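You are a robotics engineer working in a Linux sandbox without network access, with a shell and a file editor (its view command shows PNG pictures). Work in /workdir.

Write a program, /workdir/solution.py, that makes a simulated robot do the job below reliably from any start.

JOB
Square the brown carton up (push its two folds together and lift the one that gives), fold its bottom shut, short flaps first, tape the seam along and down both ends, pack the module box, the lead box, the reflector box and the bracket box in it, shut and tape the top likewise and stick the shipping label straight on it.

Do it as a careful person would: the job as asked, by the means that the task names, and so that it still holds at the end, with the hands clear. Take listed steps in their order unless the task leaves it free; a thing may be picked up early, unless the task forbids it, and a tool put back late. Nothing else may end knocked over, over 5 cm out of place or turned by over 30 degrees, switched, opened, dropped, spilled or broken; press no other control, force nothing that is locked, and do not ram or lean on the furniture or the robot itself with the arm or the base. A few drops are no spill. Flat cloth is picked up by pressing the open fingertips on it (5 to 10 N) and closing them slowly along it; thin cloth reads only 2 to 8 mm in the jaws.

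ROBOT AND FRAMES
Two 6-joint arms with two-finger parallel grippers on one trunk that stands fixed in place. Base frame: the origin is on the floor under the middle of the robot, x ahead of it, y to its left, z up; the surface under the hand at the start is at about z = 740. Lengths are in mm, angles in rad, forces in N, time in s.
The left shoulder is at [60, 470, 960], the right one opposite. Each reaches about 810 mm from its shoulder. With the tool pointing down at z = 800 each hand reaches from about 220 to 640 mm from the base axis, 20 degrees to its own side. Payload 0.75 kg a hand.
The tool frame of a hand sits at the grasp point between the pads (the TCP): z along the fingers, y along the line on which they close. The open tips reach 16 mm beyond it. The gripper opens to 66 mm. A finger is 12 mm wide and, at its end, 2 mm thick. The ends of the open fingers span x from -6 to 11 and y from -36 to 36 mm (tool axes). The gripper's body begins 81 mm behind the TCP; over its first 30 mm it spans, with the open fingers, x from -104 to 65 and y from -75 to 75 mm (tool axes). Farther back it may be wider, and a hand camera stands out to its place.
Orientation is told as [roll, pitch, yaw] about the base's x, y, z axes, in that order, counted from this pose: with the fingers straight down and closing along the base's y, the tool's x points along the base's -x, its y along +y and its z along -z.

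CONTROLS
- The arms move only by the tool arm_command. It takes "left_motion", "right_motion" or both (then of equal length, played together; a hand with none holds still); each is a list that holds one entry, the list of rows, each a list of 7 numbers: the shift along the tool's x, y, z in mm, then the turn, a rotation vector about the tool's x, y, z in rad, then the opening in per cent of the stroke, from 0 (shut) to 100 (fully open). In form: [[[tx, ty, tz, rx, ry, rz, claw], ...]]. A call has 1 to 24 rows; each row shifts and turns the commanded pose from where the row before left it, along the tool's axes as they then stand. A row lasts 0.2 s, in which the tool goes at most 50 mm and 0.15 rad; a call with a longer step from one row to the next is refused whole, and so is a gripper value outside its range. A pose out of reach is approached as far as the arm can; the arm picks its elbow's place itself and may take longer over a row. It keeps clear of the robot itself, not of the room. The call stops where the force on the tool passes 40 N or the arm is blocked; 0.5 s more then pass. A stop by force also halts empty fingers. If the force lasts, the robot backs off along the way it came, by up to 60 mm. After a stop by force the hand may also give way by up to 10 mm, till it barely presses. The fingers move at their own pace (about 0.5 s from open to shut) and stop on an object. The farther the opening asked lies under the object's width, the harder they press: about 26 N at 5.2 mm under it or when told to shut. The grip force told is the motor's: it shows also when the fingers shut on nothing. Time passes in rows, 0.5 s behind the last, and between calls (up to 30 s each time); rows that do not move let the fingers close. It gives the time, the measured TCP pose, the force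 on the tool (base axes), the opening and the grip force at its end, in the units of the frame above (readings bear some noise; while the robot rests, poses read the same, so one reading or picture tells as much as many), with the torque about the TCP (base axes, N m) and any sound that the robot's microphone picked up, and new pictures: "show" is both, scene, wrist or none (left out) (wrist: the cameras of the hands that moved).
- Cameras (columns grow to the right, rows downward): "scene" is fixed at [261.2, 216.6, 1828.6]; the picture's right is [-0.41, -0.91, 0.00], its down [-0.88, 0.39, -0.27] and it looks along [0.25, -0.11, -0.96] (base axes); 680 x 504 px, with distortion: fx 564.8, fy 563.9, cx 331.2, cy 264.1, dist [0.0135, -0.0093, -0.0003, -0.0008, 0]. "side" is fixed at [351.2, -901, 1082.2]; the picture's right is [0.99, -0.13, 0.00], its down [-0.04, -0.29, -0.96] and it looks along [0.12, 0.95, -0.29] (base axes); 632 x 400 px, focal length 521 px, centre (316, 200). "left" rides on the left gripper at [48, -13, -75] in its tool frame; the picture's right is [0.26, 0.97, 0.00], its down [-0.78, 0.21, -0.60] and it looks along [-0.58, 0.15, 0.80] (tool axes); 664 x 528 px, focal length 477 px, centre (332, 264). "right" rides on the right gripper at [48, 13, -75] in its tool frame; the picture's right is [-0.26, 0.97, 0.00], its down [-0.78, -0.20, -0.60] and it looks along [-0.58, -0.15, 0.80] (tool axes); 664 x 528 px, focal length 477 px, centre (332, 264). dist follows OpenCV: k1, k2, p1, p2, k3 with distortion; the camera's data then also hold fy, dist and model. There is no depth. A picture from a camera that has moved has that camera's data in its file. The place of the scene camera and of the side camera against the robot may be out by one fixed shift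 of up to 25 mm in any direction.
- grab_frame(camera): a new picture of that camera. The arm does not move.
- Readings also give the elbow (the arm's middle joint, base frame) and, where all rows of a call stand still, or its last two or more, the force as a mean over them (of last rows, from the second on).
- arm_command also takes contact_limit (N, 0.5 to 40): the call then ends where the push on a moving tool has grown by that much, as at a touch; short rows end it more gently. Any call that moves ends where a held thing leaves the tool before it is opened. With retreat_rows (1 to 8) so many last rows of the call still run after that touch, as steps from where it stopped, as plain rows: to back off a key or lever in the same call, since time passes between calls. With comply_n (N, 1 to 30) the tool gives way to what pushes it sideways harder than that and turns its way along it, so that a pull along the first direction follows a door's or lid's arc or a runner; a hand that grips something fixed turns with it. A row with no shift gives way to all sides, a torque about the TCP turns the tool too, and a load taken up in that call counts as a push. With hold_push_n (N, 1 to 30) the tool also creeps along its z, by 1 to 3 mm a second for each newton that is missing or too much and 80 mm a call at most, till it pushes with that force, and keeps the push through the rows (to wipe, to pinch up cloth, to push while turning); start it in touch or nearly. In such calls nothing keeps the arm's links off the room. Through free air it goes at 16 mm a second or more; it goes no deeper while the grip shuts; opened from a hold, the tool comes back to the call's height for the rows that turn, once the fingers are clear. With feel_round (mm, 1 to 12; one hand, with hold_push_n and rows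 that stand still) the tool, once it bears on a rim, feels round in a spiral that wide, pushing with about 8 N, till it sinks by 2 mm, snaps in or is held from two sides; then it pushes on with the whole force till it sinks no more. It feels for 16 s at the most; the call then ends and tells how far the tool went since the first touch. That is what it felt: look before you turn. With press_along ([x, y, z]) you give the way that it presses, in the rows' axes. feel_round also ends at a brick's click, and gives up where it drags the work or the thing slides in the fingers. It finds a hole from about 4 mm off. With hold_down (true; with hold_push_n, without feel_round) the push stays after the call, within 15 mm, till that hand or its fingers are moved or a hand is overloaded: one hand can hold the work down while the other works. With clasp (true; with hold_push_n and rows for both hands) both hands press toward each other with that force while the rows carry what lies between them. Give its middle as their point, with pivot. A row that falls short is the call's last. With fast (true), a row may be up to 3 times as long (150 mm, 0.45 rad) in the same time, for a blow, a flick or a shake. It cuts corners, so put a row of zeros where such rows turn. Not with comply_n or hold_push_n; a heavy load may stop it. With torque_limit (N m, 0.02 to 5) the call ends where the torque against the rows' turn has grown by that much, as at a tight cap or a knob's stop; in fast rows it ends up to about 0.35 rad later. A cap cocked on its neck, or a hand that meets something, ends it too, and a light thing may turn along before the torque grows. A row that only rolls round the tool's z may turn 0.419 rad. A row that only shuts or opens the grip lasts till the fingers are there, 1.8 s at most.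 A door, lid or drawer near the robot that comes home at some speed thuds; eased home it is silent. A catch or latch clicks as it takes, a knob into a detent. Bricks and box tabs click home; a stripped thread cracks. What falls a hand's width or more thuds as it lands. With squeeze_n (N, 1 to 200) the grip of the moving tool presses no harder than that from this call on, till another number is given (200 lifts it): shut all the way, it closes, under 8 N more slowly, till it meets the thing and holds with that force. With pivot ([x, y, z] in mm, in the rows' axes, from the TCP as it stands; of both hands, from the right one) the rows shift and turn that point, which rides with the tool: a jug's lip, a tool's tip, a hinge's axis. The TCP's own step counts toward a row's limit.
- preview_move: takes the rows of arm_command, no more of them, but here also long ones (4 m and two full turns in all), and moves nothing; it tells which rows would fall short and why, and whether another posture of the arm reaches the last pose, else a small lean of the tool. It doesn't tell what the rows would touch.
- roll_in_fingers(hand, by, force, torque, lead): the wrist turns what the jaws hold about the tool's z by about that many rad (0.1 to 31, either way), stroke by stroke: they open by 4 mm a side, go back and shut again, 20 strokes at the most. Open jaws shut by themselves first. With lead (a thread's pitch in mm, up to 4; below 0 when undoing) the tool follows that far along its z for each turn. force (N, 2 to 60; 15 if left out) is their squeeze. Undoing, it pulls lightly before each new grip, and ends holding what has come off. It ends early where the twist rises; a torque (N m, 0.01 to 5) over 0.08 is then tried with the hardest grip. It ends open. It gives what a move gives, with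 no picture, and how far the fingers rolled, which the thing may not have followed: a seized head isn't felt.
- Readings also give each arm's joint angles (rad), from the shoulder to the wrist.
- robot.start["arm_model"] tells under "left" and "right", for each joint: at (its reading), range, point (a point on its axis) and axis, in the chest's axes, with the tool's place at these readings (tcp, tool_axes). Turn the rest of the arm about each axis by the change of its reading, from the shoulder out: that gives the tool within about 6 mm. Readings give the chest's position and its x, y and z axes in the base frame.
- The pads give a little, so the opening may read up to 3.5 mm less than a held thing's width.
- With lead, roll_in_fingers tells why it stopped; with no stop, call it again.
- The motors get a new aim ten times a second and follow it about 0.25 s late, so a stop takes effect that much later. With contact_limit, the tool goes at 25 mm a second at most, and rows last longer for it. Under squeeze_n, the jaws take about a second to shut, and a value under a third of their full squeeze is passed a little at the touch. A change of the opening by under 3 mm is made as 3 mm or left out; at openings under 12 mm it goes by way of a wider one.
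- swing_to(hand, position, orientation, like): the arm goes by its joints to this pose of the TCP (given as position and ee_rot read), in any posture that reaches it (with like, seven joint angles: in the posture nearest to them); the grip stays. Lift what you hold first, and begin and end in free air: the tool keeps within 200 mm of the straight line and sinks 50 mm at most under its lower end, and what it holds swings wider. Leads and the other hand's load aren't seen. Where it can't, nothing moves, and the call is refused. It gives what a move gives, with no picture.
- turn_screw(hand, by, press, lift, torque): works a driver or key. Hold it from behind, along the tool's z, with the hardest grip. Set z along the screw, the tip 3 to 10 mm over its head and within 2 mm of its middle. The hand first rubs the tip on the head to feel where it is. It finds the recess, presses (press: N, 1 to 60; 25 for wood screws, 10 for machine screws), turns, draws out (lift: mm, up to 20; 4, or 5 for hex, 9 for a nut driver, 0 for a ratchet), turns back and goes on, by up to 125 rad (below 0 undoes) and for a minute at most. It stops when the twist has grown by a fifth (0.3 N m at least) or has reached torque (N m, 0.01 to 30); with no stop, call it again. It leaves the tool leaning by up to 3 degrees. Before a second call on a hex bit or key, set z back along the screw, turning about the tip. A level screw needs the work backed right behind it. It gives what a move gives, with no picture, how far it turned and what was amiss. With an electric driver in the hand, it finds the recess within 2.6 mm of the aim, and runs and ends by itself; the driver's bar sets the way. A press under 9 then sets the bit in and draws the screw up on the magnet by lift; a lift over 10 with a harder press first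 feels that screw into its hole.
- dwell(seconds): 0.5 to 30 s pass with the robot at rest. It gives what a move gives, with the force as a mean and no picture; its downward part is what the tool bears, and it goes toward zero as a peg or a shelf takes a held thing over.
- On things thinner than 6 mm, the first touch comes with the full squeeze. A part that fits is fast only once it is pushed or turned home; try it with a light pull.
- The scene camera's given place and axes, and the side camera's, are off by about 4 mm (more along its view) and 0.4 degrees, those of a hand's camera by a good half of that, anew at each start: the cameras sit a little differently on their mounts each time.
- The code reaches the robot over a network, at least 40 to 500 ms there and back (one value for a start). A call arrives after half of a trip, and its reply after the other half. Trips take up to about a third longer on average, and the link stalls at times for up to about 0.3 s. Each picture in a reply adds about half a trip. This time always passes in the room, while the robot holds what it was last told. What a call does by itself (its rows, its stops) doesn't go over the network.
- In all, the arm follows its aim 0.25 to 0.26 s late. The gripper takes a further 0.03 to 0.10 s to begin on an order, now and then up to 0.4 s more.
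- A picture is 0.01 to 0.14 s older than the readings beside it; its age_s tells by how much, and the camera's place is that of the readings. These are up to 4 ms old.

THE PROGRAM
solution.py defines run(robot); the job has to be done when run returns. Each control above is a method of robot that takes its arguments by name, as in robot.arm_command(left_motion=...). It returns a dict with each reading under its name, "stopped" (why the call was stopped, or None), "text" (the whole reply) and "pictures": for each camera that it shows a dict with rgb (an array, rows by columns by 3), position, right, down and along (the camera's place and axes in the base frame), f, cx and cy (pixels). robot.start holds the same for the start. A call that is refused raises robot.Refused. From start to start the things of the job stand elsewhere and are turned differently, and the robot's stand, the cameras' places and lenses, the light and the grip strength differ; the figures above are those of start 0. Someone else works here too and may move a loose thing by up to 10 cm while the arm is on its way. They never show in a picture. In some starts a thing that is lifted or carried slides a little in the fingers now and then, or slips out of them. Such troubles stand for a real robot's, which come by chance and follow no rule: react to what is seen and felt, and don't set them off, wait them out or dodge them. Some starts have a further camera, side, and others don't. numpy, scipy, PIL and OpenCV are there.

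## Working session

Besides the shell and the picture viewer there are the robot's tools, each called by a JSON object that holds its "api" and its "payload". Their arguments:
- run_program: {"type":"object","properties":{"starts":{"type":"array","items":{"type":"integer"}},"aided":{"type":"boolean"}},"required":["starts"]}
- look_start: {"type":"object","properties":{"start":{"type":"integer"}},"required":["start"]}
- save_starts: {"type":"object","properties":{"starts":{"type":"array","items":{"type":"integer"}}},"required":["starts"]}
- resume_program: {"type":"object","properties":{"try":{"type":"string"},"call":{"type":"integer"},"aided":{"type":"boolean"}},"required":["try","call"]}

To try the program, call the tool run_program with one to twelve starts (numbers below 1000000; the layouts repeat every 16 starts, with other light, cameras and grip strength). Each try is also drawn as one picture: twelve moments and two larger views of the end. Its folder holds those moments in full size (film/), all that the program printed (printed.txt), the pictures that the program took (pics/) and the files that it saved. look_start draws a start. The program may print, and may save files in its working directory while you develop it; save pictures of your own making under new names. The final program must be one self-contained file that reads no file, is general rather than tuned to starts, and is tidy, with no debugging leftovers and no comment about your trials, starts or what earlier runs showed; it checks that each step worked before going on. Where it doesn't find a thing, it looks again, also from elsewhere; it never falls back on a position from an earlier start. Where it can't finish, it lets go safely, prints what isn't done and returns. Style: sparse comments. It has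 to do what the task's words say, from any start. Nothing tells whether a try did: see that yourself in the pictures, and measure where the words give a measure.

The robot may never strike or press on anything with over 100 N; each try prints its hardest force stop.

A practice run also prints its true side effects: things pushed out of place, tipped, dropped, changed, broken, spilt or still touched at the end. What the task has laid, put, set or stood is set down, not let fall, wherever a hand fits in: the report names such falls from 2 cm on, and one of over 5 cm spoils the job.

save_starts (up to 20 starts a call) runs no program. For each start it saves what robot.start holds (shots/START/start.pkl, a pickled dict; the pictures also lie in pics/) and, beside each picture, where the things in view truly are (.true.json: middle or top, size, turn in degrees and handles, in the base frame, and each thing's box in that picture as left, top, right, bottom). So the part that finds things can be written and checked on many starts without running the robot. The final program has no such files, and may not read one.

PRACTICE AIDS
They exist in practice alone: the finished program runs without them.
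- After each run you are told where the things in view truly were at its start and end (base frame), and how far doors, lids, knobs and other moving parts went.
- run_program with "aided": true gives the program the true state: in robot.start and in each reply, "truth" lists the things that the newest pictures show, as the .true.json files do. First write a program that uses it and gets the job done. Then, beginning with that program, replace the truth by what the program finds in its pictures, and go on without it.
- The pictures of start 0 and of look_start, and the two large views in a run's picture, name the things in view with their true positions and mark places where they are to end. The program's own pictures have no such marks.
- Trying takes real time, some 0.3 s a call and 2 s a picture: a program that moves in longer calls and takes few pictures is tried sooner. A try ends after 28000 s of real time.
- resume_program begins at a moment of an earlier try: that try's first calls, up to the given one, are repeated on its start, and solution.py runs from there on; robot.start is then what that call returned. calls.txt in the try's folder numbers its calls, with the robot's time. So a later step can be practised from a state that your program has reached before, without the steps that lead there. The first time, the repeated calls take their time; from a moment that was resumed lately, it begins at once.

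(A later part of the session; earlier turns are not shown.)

{"api": "run_program", "payload": {"starts": [35,36,37,38,39,40,41,42,43,44,45,46], "aided": true}}

```text
start 35: the program ran to its end; ended at 655 s after 231 calls; force stops 0; side effects: none; picture: runs/109_start35/film.png
truly, at the start (base frame, mm): brown carton middle [389.0, 115.0, 742.0], turned -110.0 degrees; module box middle [260.0, 458.0, 758.0], turned 68.0 degrees; brown carton inside top [347.0, 130.0, 818.0], turned -110.0 degrees; lead box middle [380.0, 381.0, 755.0], turned -32.0 degrees; reflector box middle [376.0, 489.0, 751.0], turned -90.0 degrees; bracket box middle [369.0, -329.0, 756.0], turned 10.0 degrees; shipping label middle [555.0, 377.0, 815.0], turned -107.0 degrees; brown carton back bottom flap middle [255.0, 4.0, 751.0], turned to 0.0 degrees (shut 90.0, open 0.0); brown carton back wall middle [339.0, -26.0, 751.0], turned to 178.0 degrees (shut 90.0, open 0.0); brown carton right bottom flap middle [247.0, -31.0, 744.0], turned to -0.0 degrees (shut 90.0, open 0.0); brown carton front bottom flap middle [306.0, 145.0, 742.0], turned to 0.0 degrees (shut 90.0, open 0.0); brown carton left bottom flap middle [321.0, 177.0, 748.0], turned to 0.0 degrees (shut 90.0, open 0.0); brown carton back top flap middle [423.0, -56.0, 751.0], turned to 0.0 degrees (shut 90.0, open 0.0); brown carton left wall middle [401.0, 148.0, 748.0], turned to 2.0 degrees (shut 90.0, open 0.0); brown carton front top flap middle [473.0, 85.0, 742.0], turned to 0.0 degrees (shut 90.0, open 0.0); brown carton left top flap middle [481.0, 119.0, 748.0], turned to 0.0 degrees (shut 90.0, open 0.0)
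truly, at the end (base frame, mm): brown carton middle [344.0, -78.0, 866.0], turned -29.0 degrees; module box middle [260.0, 458.0, 758.0], turned 68.0 degrees; brown carton inside top [380.0, -10.0, 911.0], turned -29.0 degrees; lead box middle [380.0, 381.0, 755.0], turned -32.0 degrees; reflector box middle [376.0, 489.0, 751.0], turned -90.0 degrees; bracket box middle [369.0, -329.0, 756.0], turned 10.0 degrees; shipping label middle [555.0, 377.0, 815.0], turned -107.0 degrees
truly, parts that move: brown carton back bottom flap turns from 90 (shut) to 0 (open) degrees: 0 at the start, -7.5 to 90.3 on the way, 53.3 at the end; brown carton back wall turns from 90 (shut) to 0 (open) degrees: 178 at the start, 55.3 to 178 on the way, 92.6 at the end; brown carton right bottom flap turns from 90 (shut) to 0 (open) degrees: -0 at the start, -0 to 140.7 on the way, 88.8 at the end; brown carton front bottom flap turns from 90 (shut) to 0 (open) degrees: 0 at the start, -1.7 to 90.3 on the way, 53.3 at the end; brown carton left bottom flap turns from 90 (shut) to 0 (open) degrees: 0 at the start, 0 to 141.1 on the way, 88.8 at the end; brown carton back top flap turns from 90 (shut) to 0 (open) degrees: 0 at the start, -0.5 to 2.2 on the way, 0.9 at the end; brown carton left wall turns from 90 (shut) to 0 (open) degrees: 2 at the start, 2 to 124.7 on the way, 87.4 at the end; brown carton front top flap turns from 90 (shut) to 0 (open) degrees: 0 at the start, -1 to 1.6 on the way, 0.2 at the end
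tape seam: the right hand finds no way to get there
tape seam: the right hand finds no way to get there
tape seam: the right hand finds no way to get there
GAVE UP Failed('the right hand finds no way to get there') ['tape_seam:2485', 'take_gun:2258', 'plan_gun:2219', 'rate:507', 'check:22']
end [231] | true [([344.0, -78.0, 866.0], -29.0, 90)]

start 36: the program ran to its end; ended at 1907 s after 837 calls; force stops 0; side effects: none; picture: runs/109_start36/film.png
truly, at the start (base frame, mm): brown carton middle [475.0, 105.0, 742.0], turned -90.0 degrees; module box middle [410.0, 472.0, 758.0], turned 82.0 degrees; brown carton inside top [430.0, 105.0, 818.0], turned -90.0 degrees; lead box middle [669.0, 140.0, 755.0], turned 77.0 degrees; reflector box middle [529.0, 462.0, 751.0], turned 18.0 degrees; bracket box middle [380.0, -439.0, 756.0], turned 107.0 degrees; shipping label middle [605.0, 320.0, 815.0], turned -90.0 degrees; brown carton back bottom flap middle [386.0, -45.0, 751.0], turned to 0.0 degrees (shut 90.0, open 0.0); brown carton right bottom flap middle [390.0, -80.0, 744.0], turned to -0.0 degrees (shut 90.0, open 0.0); brown carton back wall middle [475.0, -45.0, 751.0], turned to 178.0 degrees (shut 90.0, open 0.0); brown carton front bottom flap middle [386.0, 105.0, 742.0], turned to 0.0 degrees (shut 90.0, open 0.0); brown carton right wall middle [475.0, -80.0, 744.0], turned to 2.0 degrees (shut 90.0, open 0.0); label feeder middle [631.0, 320.0, 777.0], turned -90.0 degrees; brown carton left bottom flap middle [390.0, 140.0, 748.0], turned to 0.0 degrees (shut 90.0, open 0.0); brown carton left wall middle [475.0, 140.0, 748.0], turned to 2.0 degrees (shut 90.0, open 0.0); brown carton back top flap middle [564.0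, -45.0, 751.0], turned to 0.0 degrees (shut 90.0, open 0.0)
truly, at the end (base frame, mm): brown carton middle [346.0, -67.0, 792.0], turned 140.0 degrees; module box middle [424.0, 27.0, 765.0], turned 141.0 degrees; brown carton inside top [396.0, -8.0, 748.0], turned 140.0 degrees; lead box middle [372.0, -34.0, 758.0], turned 50.0 degrees; reflector box middle [376.0, -28.0, 784.0], turned 51.0 degrees; bracket box middle [375.0, -30.0, 811.0], turned 50.0 degrees; shipping label middle [415.0, 16.0, 845.0], turned -130.0 degrees
truly, parts that move: brown carton back bottom flap turns from 90 (shut) to 0 (open) degrees: 0 at the start, -6.3 to 90.3 on the way, 90 at the end; brown carton right bottom flap turns from 90 (shut) to 0 (open) degrees: -0 at the start, -0 to 139.3 on the way, 89.7 at the end; brown carton back wall turns from 90 (shut) to 0 (open) degrees: 178 at the start, 54 to 178 on the way, 89.9 at the end; brown carton front bottom flap turns from 90 (shut) to 0 (open) degrees: 0 at the start, -0.1 to 90.3 on the way, 90 at the end; brown carton right wall turns from 90 (shut) to 0 (open) degrees: 2 at the start, 2 to 126 on the way, 90.1 at the end; brown carton left bottom flap turns from 90 (shut) to 0 (open) degrees: 0 at the start, 0 to 142.5 on the way, 89.7 at the end; brown carton left wall turns from 90 (shut) to 0 (open) degrees: 2 at the start, 2 to 126 on the way, 90.1 at the end; brown carton back top flap turns from 90 (shut) to 0 (open) degrees: 0 at the start, -99.2 to 90.3 on the way, 90.3 at the end

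start 37: the program ran to its end; ended at 734 s after 293 calls; force stops 0; side effects: none; picture: runs/109_start37/film.png
truly, at the start (base frame, mm): brown carton middle [397.0, 156.0, 742.0], turned -86.0 degrees; module box middle [350.0, 440.0, 758.0], turned -79.0 degrees; brown carton inside top [352.0, 153.0, 818.0], turned -86.0 degrees; lead box middle [591.0, 152.0, 755.0], turned 21.0 degrees; reflector box middle [460.0, 347.0, 751.0], turned 139.0 degrees; bracket box middle [334.0, -355.0, 756.0], turned 131.0 degrees; shipping label middle [569.0, 412.0, 815.0], turned -98.0 degrees; brown carton back bottom flap middle [318.0, 1.0, 751.0], turned to 0.0 degrees (shut 90.0, open 0.0); brown carton back wall middle [407.0, 7.0, 751.0], turned to 178.0 degrees (shut 90.0, open 0.0); brown carton front bottom flap middle [308.0, 151.0, 742.0], turned to 0.0 degrees (shut 90.0, open 0.0); brown carton left bottom flap middle [310.0, 186.0, 748.0], turned to 0.0 degrees (shut 90.0, open 0.0); brown carton left wall middle [395.0, 191.0, 748.0], turned to 2.0 degrees (shut 90.0, open 0.0); brown carton back top flap middle [495.0, 13.0, 751.0], turned to 0.0 degrees (shut 90.0, open 0.0); brown carton left top flap middle [479.0, 197.0, 748.0], turned to 0.0 degrees (shut 90.0, open 0.0); brown carton front top flap middle [485.0, 162.0, 742.0], turned to 0.0 degrees (shut 90.0, open 0.0); label feeder middle [594.0, 408.0, 777.0], turned -98.0 degrees
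truly, at the end (base frame, mm): brown carton middle [332.0, -74.0, 866.0], turned -30.0 degrees; module box middle [350.0, 440.0, 758.0], turned -79.0 degrees; brown carton inside top [370.0, -7.0, 911.0], turned -30.0 degrees; lead box middle [423.0, 602.0, 755.0], turned -24.0 degrees; reflector box middle [460.0, 347.0, 751.0], turned 139.0 degrees; bracket box middle [334.0, -355.0, 756.0], turned 131.0 degrees; shipping label middle [569.0, 412.0, 815.0], turned -98.0 degrees
truly, parts that move: brown carton back bottom flap turns from 90 (shut) to 0 (open) degrees: 0 at the start, -7.5 to 90.3 on the way, 53.2 at the end; brown carton back wall turns from 90 (shut) to 0 (open) degrees: 178 at the start, 54.1 to 178 on the way, 91.8 at the end; brown carton front bottom flap turns from 90 (shut) to 0 (open) degrees: 0 at the start, -0.2 to 90.3 on the way, 53.2 at the end; brown carton left bottom flap turns from 90 (shut) to 0 (open) degrees: 0 at the start, 0 to 139.7 on the way, 88.5 at the end; brown carton left wall turns from 90 (shut) to 0 (open) degrees: 2 at the start, 2 to 125.9 on the way, 88.2 at the end; brown carton back top flap turns from 90 (shut) to 0 (open) degrees: 0 at the start, -0.7 to 0.3 on the way, -0.5 at the end; brown carton left top flap turns from 90 (shut) to 0 (open) degrees: 0 at the start, -1.2 to 0 on the way, -0.8 at the end; brown carton front top flap turns from 90 (shut) to 0 (open) degrees: 0 at the start, 0 to 6.5 on the way, 1.7 at the end
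calibrate: the left camera saw too little of the carton
tape seam: the right hand finds no way to get there
tape seam: the right hand finds no way to get there
tape seam: the right hand finds no way to get there
GAVE UP Failed('the right hand finds no way to get there') ['tape_seam:2485', 'take_gun:2258', 'plan_gun:2219', 'rate:507', 'check:22']
end [291] | true [([332.0, -74.0, 866.0], -30.0, 90)]

start 38: the program ran to its end; ended at 1928 s after 855 calls; force stops 1, the hardest at 40 N; side effects: none; picture: runs/109_start38/film.png
truly, at the start (base frame, mm): brown carton middle [312.0, 40.0, 742.0], turned -87.0 degrees; module box middle [263.0, 326.0, 758.0], turned -70.0 degrees; brown carton inside top [267.0, 38.0, 818.0], turned -87.0 degrees; lead box middle [422.0, 255.0, 755.0], turned 1.0 degrees; reflector box middle [387.0, 405.0, 751.0], turned -109.0 degrees; bracket box middle [359.0, -483.0, 756.0], turned 117.0 degrees; shipping label middle [520.0, 286.0, 815.0], turned -82.0 degrees; brown carton back wall middle [320.0, -110.0, 751.0], turned to 178.0 degrees (shut 90.0, open 0.0); brown carton back top flap middle [409.0, -105.0, 751.0], turned to 0.0 degrees (shut 90.0, open 0.0); label feeder middle [546.0, 290.0, 777.0], turned -82.0 degrees; brown carton front top flap middle [401.0, 45.0, 742.0], turned to 0.0 degrees (shut 90.0, open 0.0); brown carton left wall middle [310.0, 75.0, 748.0], turned to 2.0 degrees (shut 90.0, open 0.0); brown carton back bottom flap middle [232.0, -115.0, 751.0], turned to 0.0 degrees (shut 90.0, open 0.0); brown carton left top flap middle [395.0, 80.0, 748.0], turned to 0.0 degrees (shut 90.0, open 0.0); brown carton front bottom flap middle [223.0, 35.0, 742.0], turned to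 0.0 degrees (shut 90.0, open 0.0); brown carton left bottom flap middle [225.0, 70.0, 748.0], turned to 0.0 degrees (shut 90.0, open 0.0)
truly, at the end (base frame, mm): brown carton middle [353.0, -66.0, 792.0], turned 139.0 degrees; module box middle [431.0, 28.0, 765.0], turned 140.0 degrees; brown carton inside top [403.0, -8.0, 748.0], turned 139.0 degrees; lead box middle [379.0, -31.0, 758.0], turned -132.0 degrees; reflector box middle [380.0, -32.0, 784.0], turned 48.0 degrees; bracket box middle [380.0, -28.0, 811.0], turned 49.0 degrees; shipping label middle [422.0, 15.0, 845.0], turned -131.0 degrees
truly, parts that move: brown carton back wall turns from 90 (shut) to 0 (open) degrees: 178 at the start, 56.3 to 178 on the way, 89.9 at the end; brown carton back top flap turns from 90 (shut) to 0 (open) degrees: 0 at the start, -99.7 to 90.3 on the way, 90.3 at the end; brown carton front top flap turns from 90 (shut) to 0 (open) degrees: 0 at the start, -101.8 to 90.3 on the way, 90.1 at the end; brown carton left wall turns from 90 (shut) to 0 (open) degrees: 2 at the start, 2 to 123.7 on the way, 90.1 at the end; brown carton back bottom flap turns from 90 (shut) to 0 (open) degrees: 0 at the start, -5.7 to 90.3 on the way, 90 at the end; brown carton left top flap turns from 90 (shut) to 0 (open) degrees: 0 at the start, -0.1 to 136.7 on the way, 90 at the end; brown carton front bottom flap turns from 90 (shut) to 0 (open) degrees: 0 at the start, -3 to 90.3 on the way, 90 at the end; brown carton left bottom flap turns from 90 (shut) to 0 (open) degrees: 0 at the start, 0 to 138.2 on the way, 89.7 at the end
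   #74 arm_command: stopped in row 4 (right hand): the force on the tool passed its limit at 40 N (the readings are from after the stop); the commanded pose is now the me
open flat: stopped in row 4 (right hand): the force on the tool passed its limit at 40 N (the readings are from after the stop); the commanded pose is now the measured on

start 39: the program ran to its end; ended at 2050 s after 818 calls; force stops 1, the hardest at 52 N; side effects: none; picture: runs/109_start39/film.png
truly, at the start (base frame, mm): brown carton middle [390.0, 10.0, 742.0], turned -75.0 degrees; module box middle [347.0, 305.0, 758.0], turned -90.0 degrees; brown carton inside top [347.0, -2.0, 818.0], turned -75.0 degrees; lead box middle [455.0, 212.0, 755.0], turned -175.0 degrees; reflector box middle [412.0, 448.0, 751.0], turned 27.0 degrees; bracket box middle [306.0, -480.0, 756.0], turned -87.0 degrees; shipping label middle [574.0, 325.0, 815.0], turned -119.0 degrees; label feeder middle [596.0, 312.0, 777.0], turned -119.0 degrees; brown carton back bottom flap middle [344.0, -158.0, 751.0], turned to 0.0 degrees (shut 90.0, open 0.0); brown carton front bottom flap middle [304.0, -14.0, 742.0], turned to 0.0 degrees (shut 90.0, open 0.0); brown carton left bottom flap middle [298.0, 21.0, 748.0], turned to 0.0 degrees (shut 90.0, open 0.0); brown carton back wall middle [429.0, -135.0, 751.0], turned to 178.0 degrees (shut 90.0, open 0.0); brown carton left wall middle [380.0, 44.0, 748.0], turned to 2.0 degrees (shut 90.0, open 0.0); brown carton left top flap middle [462.0, 66.0, 748.0], turned to 0.0 degrees (shut 90.0, open 0.0); brown carton back top flap middle [515.0, -111.0, 751.0], turned to 0.0 degrees (shut 90.0, open 0.0); brown carton front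 top flap middle [475.0, 33.0, 742.0], turned to 0.0 degrees (shut 90.0, open 0.0)
truly, at the end (base frame, mm): brown carton middle [357.0, -64.0, 792.0], turned 140.0 degrees; module box middle [433.0, 32.0, 765.0], turned -39.0 degrees; brown carton inside top [406.0, -5.0, 748.0], turned 140.0 degrees; lead box middle [381.0, -28.0, 758.0], turned -130.0 degrees; reflector box middle [387.0, -26.0, 784.0], turned -130.0 degrees; bracket box middle [385.0, -30.0, 811.0], turned 50.0 degrees; shipping label middle [426.0, 17.0, 845.0], turned -130.0 degrees
truly, parts that move: brown carton back bottom flap turns from 90 (shut) to 0 (open) degrees: 0 at the start, -6.9 to 90.3 on the way, 90 at the end; brown carton front bottom flap turns from 90 (shut) to 0 (open) degrees: 0 at the start, -1.2 to 90.3 on the way, 90 at the end; brown carton left bottom flap turns from 90 (shut) to 0 (open) degrees: 0 at the start, 0 to 141.8 on the way, 89.7 at the end; brown carton back wall turns from 90 (shut) to 0 (open) degrees: 178 at the start, 55.2 to 178 on the way, 89.9 at the end; brown carton left wall turns from 90 (shut) to 0 (open) degrees: 2 at the start, 2 to 124.8 on the way, 90.1 at the end; brown carton left top flap turns from 90 (shut) to 0 (open) degrees: 0 at the start, -0.1 to 136.8 on the way, 90 at the end; brown carton back top flap turns from 90 (shut) to 0 (open) degrees: 0 at the start, -99.8 to 90.3 on the way, 90.3 at the end; brown carton front top flap turns from 90 (shut) to 0 (open) degrees: 0 at the start, -100.7 to 90.3 on the way, 90.2 at the end
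   #412 arm_command: stopped in row 6 (left hand): the force on the tool passed its limit at 52 N (the readings are from after the stop); the commanded pose is now the me
pack: stopped in row 6 (left hand): the force on the tool passed its limit at 52 N (the readings are from after the stop); the commanded pose is now the measured one

start 40: the program ran to its end; ended at 1323 s after 714 calls; force stops 0; side effects: none; picture: runs/109_start40/film.png
truly, at the start (base frame, mm): brown carton middle [475.0, -45.0, 742.0], turned -90.0 degrees; module box middle [356.0, 291.0, 758.0], turned 65.0 degrees; brown carton inside top [430.0, -45.0, 818.0], turned -90.0 degrees; lead box middle [506.0, 115.0, 755.0], turned 91.0 degrees; reflector box middle [483.0, 235.0, 751.0], turned -49.0 degrees; bracket box middle [482.0, -531.0, 756.0], turned 168.0 degrees; shipping label middle [605.0, 170.0, 815.0], turned -90.0 degrees; brown carton back bottom flap middle [386.0, -195.0, 751.0], turned to 0.0 degrees (shut 90.0, open 0.0); brown carton left bottom flap middle [390.0, -10.0, 748.0], turned to 0.0 degrees (shut 90.0, open 0.0); brown carton front bottom flap middle [386.0, -45.0, 742.0], turned to 0.0 degrees (shut 90.0, open 0.0); brown carton right bottom flap middle [390.0, -230.0, 744.0], turned to -0.0 degrees (shut 90.0, open 0.0); brown carton left wall middle [475.0, -10.0, 748.0], turned to 2.0 degrees (shut 90.0, open 0.0); label feeder middle [631.0, 170.0, 777.0], turned -90.0 degrees; brown carton back wall middle [475.0, -195.0, 751.0], turned to 178.0 degrees (shut 90.0, open 0.0); brown carton right wall middle [475.0, -230.0, 744.0], turned to 2.0 degrees (shut 90.0, open 0.0); brown carton left top flap middle [560.0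, -10.0, 748.0], turned to 0.0 degrees (shut 90.0, open 0.0)
truly, at the end (base frame, mm): brown carton middle [355.0, -55.0, 792.0], turned 146.0 degrees; module box middle [421.0, 46.0, 765.0], turned 145.0 degrees; brown carton inside top [398.0, 8.0, 748.0], turned 146.0 degrees; lead box middle [506.0, 115.0, 755.0], turned 91.0 degrees; reflector box middle [483.0, 235.0, 751.0], turned -49.0 degrees; bracket box middle [482.0, -531.0, 756.0], turned 168.0 degrees; shipping label middle [605.0, 170.0, 815.0], turned -90.0 degrees; sensor housing middle [415.0, 875.0, 751.0], turned -96.0 degrees
truly, parts that move: brown carton back bottom flap turns from 90 (shut) to 0 (open) degrees: 0 at the start, -7.5 to 90.3 on the way, 90 at the end; brown carton left bottom flap turns from 90 (shut) to 0 (open) degrees: 0 at the start, 0 to 141.3 on the way, 89.8 at the end; brown carton front bottom flap turns from 90 (shut) to 0 (open) degrees: 0 at the start, -1.8 to 90.3 on the way, 90.1 at the end; brown carton right bottom flap turns from 90 (shut) to 0 (open) degrees: -0 at the start, -0 to 140.1 on the way, 89.8 at the end; brown carton left wall turns from 90 (shut) to 0 (open) degrees: 2 at the start, 2 to 126.2 on the way, 88.2 at the end; brown carton back wall turns from 90 (shut) to 0 (open) degrees: 178 at the start, 53.8 to 178 on the way, 91.8 at the end; brown carton right wall turns from 90 (shut) to 0 (open) degrees: 2 at the start, 2 to 126.2 on the way, 88.2 at the end; brown carton left top flap turns from 90 (shut) to 0 (open) degrees: 0 at the start, 0 to 0 on the way, 0 at the end
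pack: the lead box is nowhere in sight
pack: the lead box is nowhere in sight
pack: the lead box is nowhere in sight
GAVE UP Failed('the lead box is nowhere in sight') ['pack:2664', 'put_in:2643', 'survey:2959', 'survey:1379', 'find:1359']
end [714] | true [([355.0, -55.0, 792.0], 146.0, 90)]

start 41: the program ran to its end; ended at 1983 s after 787 calls; force stops 0; side effects: none; picture: runs/109_start41/film.png
truly, at the start (base frame, mm): brown carton middle [430.0, 44.0, 742.0], turned -101.0 degrees; module box middle [310.0, 286.0, 758.0], turned 111.0 degrees; brown carton inside top [386.0, 52.0, 818.0], turned -101.0 degrees; lead box middle [417.0, 284.0, 755.0], turned -106.0 degrees; reflector box middle [403.0, 440.0, 751.0], turned -19.0 degrees; bracket box middle [435.0, -485.0, 756.0], turned 88.0 degrees; shipping label middle [600.0, 293.0, 815.0], turned -91.0 degrees; brown carton back bottom flap middle [315.0, -87.0, 751.0], turned to 0.0 degrees (shut 90.0, open 0.0); label feeder middle [626.0, 292.0, 777.0], turned -91.0 degrees; brown carton right bottom flap middle [312.0, -123.0, 744.0], turned to -0.0 degrees (shut 90.0, open 0.0); brown carton front bottom flap middle [342.0, 60.0, 742.0], turned to 0.0 degrees (shut 90.0, open 0.0); brown carton back wall middle [402.0, -104.0, 751.0], turned to 178.0 degrees (shut 90.0, open 0.0); brown carton left bottom flap middle [352.0, 94.0, 748.0], turned to 0.0 degrees (shut 90.0, open 0.0); brown carton right wall middle [396.0, -138.0, 744.0], turned to 2.0 degrees (shut 90.0, open 0.0); brown carton left wall middle [436.0, 78.0, 748.0], turned to 2.0 degrees (shut 90.0, open 0.0); brown carton back top flap middle [489.0, -120.0, 751.0], turned to 0.0 degrees (shut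 90.0, open 0.0)
truly, at the end (base frame, mm): brown carton middle [357.0, -66.0, 792.0], turned 141.0 degrees; module box middle [432.0, 30.0, 765.0], turned 141.0 degrees; brown carton inside top [405.0, -7.0, 748.0], turned 141.0 degrees; lead box middle [382.0, -32.0, 758.0], turned -130.0 degrees; reflector box middle [387.0, -25.0, 784.0], turned 50.0 degrees; bracket box middle [385.0, -28.0, 811.0], turned -129.0 degrees; shipping label middle [425.0, 17.0, 845.0], turned -129.0 degrees
truly, parts that move: brown carton back bottom flap turns from 90 (shut) to 0 (open) degrees: 0 at the start, -7.3 to 90.5 on the way, 90 at the end; brown carton right bottom flap turns from 90 (shut) to 0 (open) degrees: -0 at the start, -0 to 140.7 on the way, 89.7 at the end; brown carton front bottom flap turns from 90 (shut) to 0 (open) degrees: 0 at the start, -0.2 to 90.6 on the way, 90 at the end; brown carton back wall turns from 90 (shut) to 0 (open) degrees: 178 at the start, 54.4 to 178 on the way, 90 at the end; brown carton left bottom flap turns from 90 (shut) to 0 (open) degrees: 0 at the start, 0 to 140.6 on the way, 89.7 at the end; brown carton right wall turns from 90 (shut) to 0 (open) degrees: 2 at the start, 2 to 125.6 on the way, 90 at the end; brown carton left wall turns from 90 (shut) to 0 (open) degrees: 2 at the start, 2 to 125.6 on the way, 90 at the end; brown carton back top flap turns from 90 (shut) to 0 (open) degrees: 0 at the start, -97.6 to 90.6 on the way, 90.3 at the end

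start 42: the program ran to its end; ended at 2111 s after 860 calls; force stops 0; side effects: none; picture: runs/109_start42/film.png
truly, at the start (base frame, mm): brown carton middle [440.0, -5.0, 742.0], turned -77.0 degrees; module box middle [536.0, 323.0, 758.0], turned 170.0 degrees; brown carton inside top [397.0, -15.0, 818.0], turned -77.0 degrees; lead box middle [294.0, 340.0, 755.0], turned 82.0 degrees; reflector box middle [410.0, 228.0, 751.0], turned -180.0 degrees; bracket box middle [412.0, -549.0, 756.0], turned 47.0 degrees; shipping label middle [583.0, 154.0, 815.0], turned -86.0 degrees; brown carton back bottom flap middle [387.0, -171.0, 751.0], turned to 0.0 degrees (shut 90.0, open 0.0); brown carton front bottom flap middle [353.0, -24.0, 742.0], turned to 0.0 degrees (shut 90.0, open 0.0); brown carton left bottom flap middle [349.0, 11.0, 748.0], turned to 0.0 degrees (shut 90.0, open 0.0); brown carton right bottom flap middle [398.0, -204.0, 744.0], turned to -0.0 degrees (shut 90.0, open 0.0); brown carton back wall middle [473.0, -151.0, 751.0], turned to 178.0 degrees (shut 90.0, open 0.0); brown carton left wall middle [432.0, 30.0, 748.0], turned to 2.0 degrees (shut 90.0, open 0.0); brown carton back top flap middle [560.0, -131.0, 751.0], turned to 0.0 degrees (shut 90.0, open 0.0); brown carton front top flap middle [527.0, 15.0, 742.0], turned to 0.0 degrees (shut 90.0, open 0.0); brown carton left top flap middle [515.0, 49.0, 748.0], turned to 0.0 degrees (shut 90.0, open 0.0)
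truly, at the end (base frame, mm): brown carton middle [355.0, -66.0, 792.0], turned 141.0 degrees; module box middle [429.0, 29.0, 765.0], turned 140.0 degrees; brown carton inside top [403.0, -7.0, 748.0], turned 141.0 degrees; lead box middle [378.0, -30.0, 758.0], turned 51.0 degrees; reflector box middle [381.0, -27.0, 784.0], turned -128.0 degrees; bracket box middle [385.0, -29.0, 811.0], turned -129.0 degrees; shipping label middle [415.0, 20.0, 845.0], turned -133.0 degrees; sensor housing middle [425.0, 800.0, 751.0], turned -80.0 degrees; sensor housing middle [365.0, 875.0, 751.0], turned -96.0 degrees
truly, parts that move: brown carton back bottom flap turns from 90 (shut) to 0 (open) degrees: 0 at the start, -7.6 to 90.3 on the way, 90 at the end; brown carton front bottom flap turns from 90 (shut) to 0 (open) degrees: 0 at the start, -1.7 to 90.3 on the way, 90 at the end; brown carton left bottom flap turns from 90 (shut) to 0 (open) degrees: 0 at the start, 0 to 140.5 on the way, 89.7 at the end; brown carton right bottom flap turns from 90 (shut) to 0 (open) degrees: -0 at the start, -0 to 139.7 on the way, 89.7 at the end; brown carton back wall turns from 90 (shut) to 0 (open) degrees: 178 at the start, 55.8 to 178 on the way, 92.4 at the end; brown carton left wall turns from 90 (shut) to 0 (open) degrees: 2 at the start, 2 to 124.2 on the way, 87.6 at the end; brown carton back top flap turns from 90 (shut) to 0 (open) degrees: 0 at the start, -97.4 to 90.3 on the way, 90.3 at the end; brown carton front top flap turns from 90 (shut) to 0 (open) degrees: 0 at the start, -101.4 to 90.3 on the way, 90.2 at the end
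pack: the fingers have not met the lead box
   #566 arm_command: stopped in row 7 (right hand): the held thing left the tool; the commanded pose is now the measured one | STOPPED stopped in row 7 (right hand): the 
pack: stopped in row 7 (right hand): the held thing left the tool; the commanded pose is now the measured one

start 43: the program ran to its end; ended at 1846 s after 814 calls; force stops 0; side effects: none; picture: runs/109_start43/film.png
truly, at the start (base frame, mm): brown carton middle [425.0, 55.0, 742.0], turned -90.0 degrees; module box middle [315.0, 315.0, 758.0], turned -88.0 degrees; brown carton inside top [380.0, 55.0, 818.0], turned -90.0 degrees; lead box middle [408.0, 321.0, 755.0], turned 24.0 degrees; reflector box middle [430.0, 435.0, 751.0], turned -18.0 degrees; bracket box middle [387.0, -498.0, 756.0], turned 164.0 degrees; shipping label middle [555.0, 270.0, 815.0], turned -90.0 degrees; label feeder middle [581.0, 270.0, 777.0], turned -90.0 degrees; brown carton left wall middle [425.0, 90.0, 748.0], turned to 2.0 degrees (shut 90.0, open 0.0); brown carton left bottom flap middle [340.0, 90.0, 748.0], turned to 0.0 degrees (shut 90.0, open 0.0); brown carton left top flap middle [510.0, 90.0, 748.0], turned to 0.0 degrees (shut 90.0, open 0.0); brown carton front bottom flap middle [336.0, 55.0, 742.0], turned to 0.0 degrees (shut 90.0, open 0.0); brown carton back bottom flap middle [336.0, -95.0, 751.0], turned to 0.0 degrees (shut 90.0, open 0.0); brown carton front top flap middle [514.0, 55.0, 742.0], turned to 0.0 degrees (shut 90.0, open 0.0); brown carton back wall middle [425.0, -95.0, 751.0], turned to 178.0 degrees (shut 90.0, open 0.0); brown carton back top flap middle [514.0, -95.0, 751.0], turned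 to 0.0 degrees (shut 90.0, open 0.0)
truly, at the end (base frame, mm): brown carton middle [384.0, -59.0, 792.0], turned 144.0 degrees; module box middle [453.0, 41.0, 765.0], turned 145.0 degrees; brown carton inside top [430.0, 2.0, 748.0], turned 144.0 degrees; lead box middle [408.0, -24.0, 758.0], turned -126.0 degrees; reflector box middle [411.0, -19.0, 784.0], turned 55.0 degrees; bracket box middle [411.0, -19.0, 811.0], turned 54.0 degrees; shipping label middle [412.0, -21.0, 845.0], turned -127.0 degrees
truly, parts that move: brown carton left wall turns from 90 (shut) to 0 (open) degrees: 2 at the start, 2 to 124.7 on the way, 88.3 at the end; brown carton left bottom flap turns from 90 (shut) to 0 (open) degrees: 0 at the start, 0 to 139.6 on the way, 89.7 at the end; brown carton left top flap turns from 90 (shut) to 0 (open) degrees: 0 at the start, -1.5 to 136.7 on the way, 89.9 at the end; brown carton front bottom flap turns from 90 (shut) to 0 (open) degrees: 0 at the start, -1.2 to 90.3 on the way, 90 at the end; brown carton back bottom flap turns from 90 (shut) to 0 (open) degrees: 0 at the start, -7.1 to 90.3 on the way, 90 at the end; brown carton front top flap turns from 90 (shut) to 0 (open) degrees: 0 at the start, -100 to 90.3 on the way, 90.2 at the end; brown carton back wall turns from 90 (shut) to 0 (open) degrees: 178 at the start, 55.3 to 178 on the way, 91.7 at the end; brown carton back top flap turns from 90 (shut) to 0 (open) degrees: 0 at the start, -98.8 to 90.4 on the way, 90.1 at the end
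   #144 arm_command: stopped in row 3 (left hand): the held thing left the tool; the commanded pose is now the measured one | STOPPED stopped in row 3 (left hand): the he

start 44: the program ran to its end; ended at 1831 s after 797 calls; force stops 0; side effects: none; picture: runs/109_start44/film.png
truly, at the start (base frame, mm): brown carton middle [428.0, 97.0, 742.0], turned -71.0 degrees; module box middle [378.0, 320.0, 758.0], turned -80.0 degrees; brown carton inside top [386.0, 82.0, 818.0], turned -71.0 degrees; lead box middle [484.0, 361.0, 755.0], turned -14.0 degrees; reflector box middle [497.0, 474.0, 751.0], turned 7.0 degrees; bracket box middle [534.0, -449.0, 756.0], turned -41.0 degrees; shipping label middle [637.0, 297.0, 815.0], turned -79.0 degrees; brown carton back bottom flap middle [394.0, -74.0, 751.0], turned to 0.0 degrees (shut 90.0, open 0.0); brown carton right bottom flap middle [409.0, -106.0, 744.0], turned to -0.0 degrees (shut 90.0, open 0.0); brown carton back wall middle [478.0, -44.0, 751.0], turned to 178.0 degrees (shut 90.0, open 0.0); brown carton front bottom flap middle [345.0, 68.0, 742.0], turned to 0.0 degrees (shut 90.0, open 0.0); brown carton left bottom flap middle [337.0, 102.0, 748.0], turned to 0.0 degrees (shut 90.0, open 0.0); brown carton right wall middle [490.0, -78.0, 744.0], turned to 2.0 degrees (shut 90.0, open 0.0); brown carton left wall middle [417.0, 130.0, 748.0], turned to 2.0 degrees (shut 90.0, open 0.0); brown carton back top flap middle [562.0, -15.0, 751.0], turned to 0.0 degrees (shut 90.0, open 0.0); brown carton right top flap middle [570.0, -49.0, 744.0], turned to -0.0 degrees (shut 90.0, open 0.0)
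truly, at the end (base frame, mm): brown carton middle [347.0, -66.0, 792.0], turned 141.0 degrees; module box middle [430.0, 25.0, 765.0], turned -39.0 degrees; brown carton inside top [396.0, -6.0, 748.0], turned 141.0 degrees; lead box middle [374.0, -34.0, 758.0], turned -130.0 degrees; reflector box middle [377.0, -26.0, 784.0], turned 49.0 degrees; bracket box middle [378.0, -27.0, 811.0], turned 50.0 degrees; shipping label middle [414.0, 19.0, 845.0], turned -129.0 degrees
truly, parts that move: brown carton back bottom flap turns from 90 (shut) to 0 (open) degrees: 0 at the start, -7.5 to 90.3 on the way, 90 at the end; brown carton right bottom flap turns from 90 (shut) to 0 (open) degrees: -0 at the start, -0 to 139.6 on the way, 89.7 at the end; brown carton back wall turns from 90 (shut) to 0 (open) degrees: 178 at the start, 54.2 to 178 on the way, 89.9 at the end; brown carton front bottom flap turns from 90 (shut) to 0 (open) degrees: 0 at the start, -1.3 to 90.3 on the way, 90 at the end; brown carton left bottom flap turns from 90 (shut) to 0 (open) degrees: 0 at the start, 0 to 141.7 on the way, 89.7 at the end; brown carton right wall turns from 90 (shut) to 0 (open) degrees: 2 at the start, 2 to 125.8 on the way, 90.1 at the end; brown carton left wall turns from 90 (shut) to 0 (open) degrees: 2 at the start, 2 to 125.8 on the way, 90.1 at the end; brown carton back top flap turns from 90 (shut) to 0 (open) degrees: 0 at the start, -98.6 to 90.3 on the way, 90.3 at the end
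open flat: the fold has not given

start 45: the program ran to its end; ended at 2218 s after 834 calls; force stops 1, the hardest at 40 N; side effects: none; picture: runs/109_start45/film.png
truly, at the start (base frame, mm): brown carton middle [425.0, 55.0, 742.0], turned -90.0 degrees; module box middle [305.0, 272.0, 758.0], turned -105.0 degrees; brown carton inside top [380.0, 55.0, 818.0], turned -90.0 degrees; lead box middle [445.0, 244.0, 755.0], turned 174.0 degrees; reflector box middle [401.0, 463.0, 751.0], turned 10.0 degrees; bracket box middle [419.0, -461.0, 756.0], turned 79.0 degrees; shipping label middle [555.0, 270.0, 815.0], turned -90.0 degrees; brown carton back bottom flap middle [336.0, -95.0, 751.0], turned to 0.0 degrees (shut 90.0, open 0.0); brown carton right bottom flap middle [340.0, -130.0, 744.0], turned to -0.0 degrees (shut 90.0, open 0.0); brown carton back wall middle [425.0, -95.0, 751.0], turned to 178.0 degrees (shut 90.0, open 0.0); brown carton right wall middle [425.0, -130.0, 744.0], turned to 2.0 degrees (shut 90.0, open 0.0); brown carton front bottom flap middle [336.0, 55.0, 742.0], turned to 0.0 degrees (shut 90.0, open 0.0); brown carton back top flap middle [514.0, -95.0, 751.0], turned to 0.0 degrees (shut 90.0, open 0.0); brown carton left bottom flap middle [340.0, 90.0, 748.0], turned to 0.0 degrees (shut 90.0, open 0.0); brown carton left wall middle [425.0, 90.0, 748.0], turned to 2.0 degrees (shut 90.0, open 0.0); brown carton front top flap middle [514.0, 55.0, 742.0], turned to 0.0 degrees (shut 90.0, open 0.0)
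truly, at the end (base frame, mm): brown carton middle [384.0, -58.0, 792.0], turned 143.0 degrees; module box middle [454.0, 43.0, 765.0], turned -37.0 degrees; brown carton inside top [430.0, 3.0, 748.0], turned 143.0 degrees; lead box middle [406.0, -22.0, 758.0], turned -128.0 degrees; reflector box middle [411.0, -19.0, 784.0], turned -127.0 degrees; bracket box middle [411.0, -20.0, 811.0], turned -127.0 degrees; shipping label middle [410.0, -21.0, 845.0], turned -127.0 degrees
truly, parts that move: brown carton back bottom flap turns from 90 (shut) to 0 (open) degrees: 0 at the start, -7.4 to 90.3 on the way, 90 at the end; brown carton right bottom flap turns from 90 (shut) to 0 (open) degrees: -0 at the start, -0.3 to 140.9 on the way, 89.7 at the end; brown carton back wall turns from 90 (shut) to 0 (open) degrees: 178 at the start, 56 to 178 on the way, 91.4 at the end; brown carton right wall turns from 90 (shut) to 0 (open) degrees: 2 at the start, 2 to 124 on the way, 88.6 at the end; brown carton front bottom flap turns from 90 (shut) to 0 (open) degrees: 0 at the start, -1.1 to 90.3 on the way, 90 at the end; brown carton back top flap turns from 90 (shut) to 0 (open) degrees: 0 at the start, -97.5 to 90.4 on the way, 90.1 at the end; brown carton left bottom flap turns from 90 (shut) to 0 (open) degrees: 0 at the start, 0 to 140.3 on the way, 89.7 at the end; brown carton left wall turns from 90 (shut) to 0 (open) degrees: 2 at the start, 2 to 124 on the way, 88.6 at the end
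fold long flaps: the reflector box was moved
   #410 arm_command: stopped in row 6 (left hand): the force on the tool passed its limit at 40 N (the readings are from after the stop); the commanded pose is now the me
pack: stopped in row 6 (left hand): the force on the tool passed its limit at 40 N (the readings are from after the stop); the commanded pose is now the measured one

start 46: the program ran to its end; ended at 1991 s after 753 calls; force stops 0; side effects: none; picture: runs/109_start46/film.png
truly, at the start (base frame, mm): brown carton middle [439.0, 115.0, 742.0], turned -90.0 degrees; module box middle [376.0, 404.0, 758.0], turned -98.0 degrees; brown carton inside top [395.0, 115.0, 818.0], turned -90.0 degrees; lead box middle [511.0, 316.0, 755.0], turned -26.0 degrees; reflector box middle [514.0, 432.0, 751.0], turned 161.0 degrees; bracket box middle [437.0, -406.0, 756.0], turned -1.0 degrees; shipping label middle [636.0, 352.0, 815.0], turned -113.0 degrees; brown carton back bottom flap middle [351.0, -35.0, 751.0], turned to 0.0 degrees (shut 90.0, open 0.0); brown carton back wall middle [440.0, -35.0, 751.0], turned to 178.0 degrees (shut 90.0, open 0.0); brown carton front bottom flap middle [350.0, 114.0, 742.0], turned to 0.0 degrees (shut 90.0, open 0.0); brown carton back top flap middle [529.0, -35.0, 751.0], turned to 0.0 degrees (shut 90.0, open 0.0); brown carton left bottom flap middle [354.0, 150.0, 748.0], turned to 0.0 degrees (shut 90.0, open 0.0); brown carton left wall middle [439.0, 150.0, 748.0], turned to 2.0 degrees (shut 90.0, open 0.0); brown carton front top flap middle [528.0, 115.0, 742.0], turned to 0.0 degrees (shut 90.0, open 0.0); brown carton left top flap middle [524.0, 150.0, 748.0], turned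 to 0.0 degrees (shut 90.0, open 0.0); red tape gun middle [520.0, -262.0, 769.0], turned 1.0 degrees
truly, at the end (base frame, mm): brown carton middle [350.0, -67.0, 792.0], turned 139.0 degrees; module box middle [423.0, 30.0, 765.0], turned -39.0 degrees; brown carton inside top [400.0, -8.0, 748.0], turned 139.0 degrees; lead box middle [374.0, -31.0, 758.0], turned -130.0 degrees; reflector box middle [377.0, -26.0, 784.0], turned -130.0 degrees; bracket box middle [375.0, -35.0, 811.0], turned 49.0 degrees; shipping label middle [417.0, 17.0, 845.0], turned -130.0 degrees
truly, parts that move: brown carton back bottom flap turns from 90 (shut) to 0 (open) degrees: 0 at the start, -8.1 to 90.3 on the way, 90 at the end; brown carton back wall turns from 90 (shut) to 0 (open) degrees: 178 at the start, 55.9 to 178 on the way, 92.3 at the end; brown carton front bottom flap turns from 90 (shut) to 0 (open) degrees: 0 at the start, -1.5 to 90.3 on the way, 90 at the end; brown carton back top flap turns from 90 (shut) to 0 (open) degrees: 0 at the start, -99.6 to 90.3 on the way, 90.3 at the end; brown carton left bottom flap turns from 90 (shut) to 0 (open) degrees: 0 at the start, 0 to 140.2 on the way, 89.7 at the end; brown carton left wall turns from 90 (shut) to 0 (open) degrees: 2 at the start, 2 to 124.1 on the way, 87.7 at the end; brown carton front top flap turns from 90 (shut) to 0 (open) degrees: 0 at the start, -101.1 to 90.3 on the way, 90.2 at the end; brown carton left top flap turns from 90 (shut) to 0 (open) degrees: 0 at the start, 0 to 136.8 on the way, 90 at the end
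```

```bash
cd /workdir; ls; wc -l src/*.py; cat build.sh; ls runs | tail -15; nproc
```

```text
__pycache__
build.sh
old
pics
rs.sh
runs
shots
solution.py
src
start0
tmp
   377 src/a_core.py
   278 src/b_room.py
   204 src/c_vision.py
   177 src/d_calib.py
   117 src/dev.py
   354 src/e_things.py
   153 src/e_zhandle.py
   338 src/f_square.py
   255 src/g_flaps.py
   354 src/h_tape.py
   178 src/i_pack.py
   144 src/j_label.py
    66 src/k_run.py
  2995 total
#!/bin/bash
# usage: build.sh [extra dev file]
cd /workdir; cat src/[a-z]_*.py > solution.py
if [ -n "$1" ]; then cat src/dev.py "$@" >> solution.py; fi
python3 -m py_compile solution.py
106_start31
107_start26
108_start16
109_start35
109_start36
109_start37
109_start38
109_start39
109_start40
109_start41
109_start42
109_start43
109_start44
109_start45
109_start46
2
```

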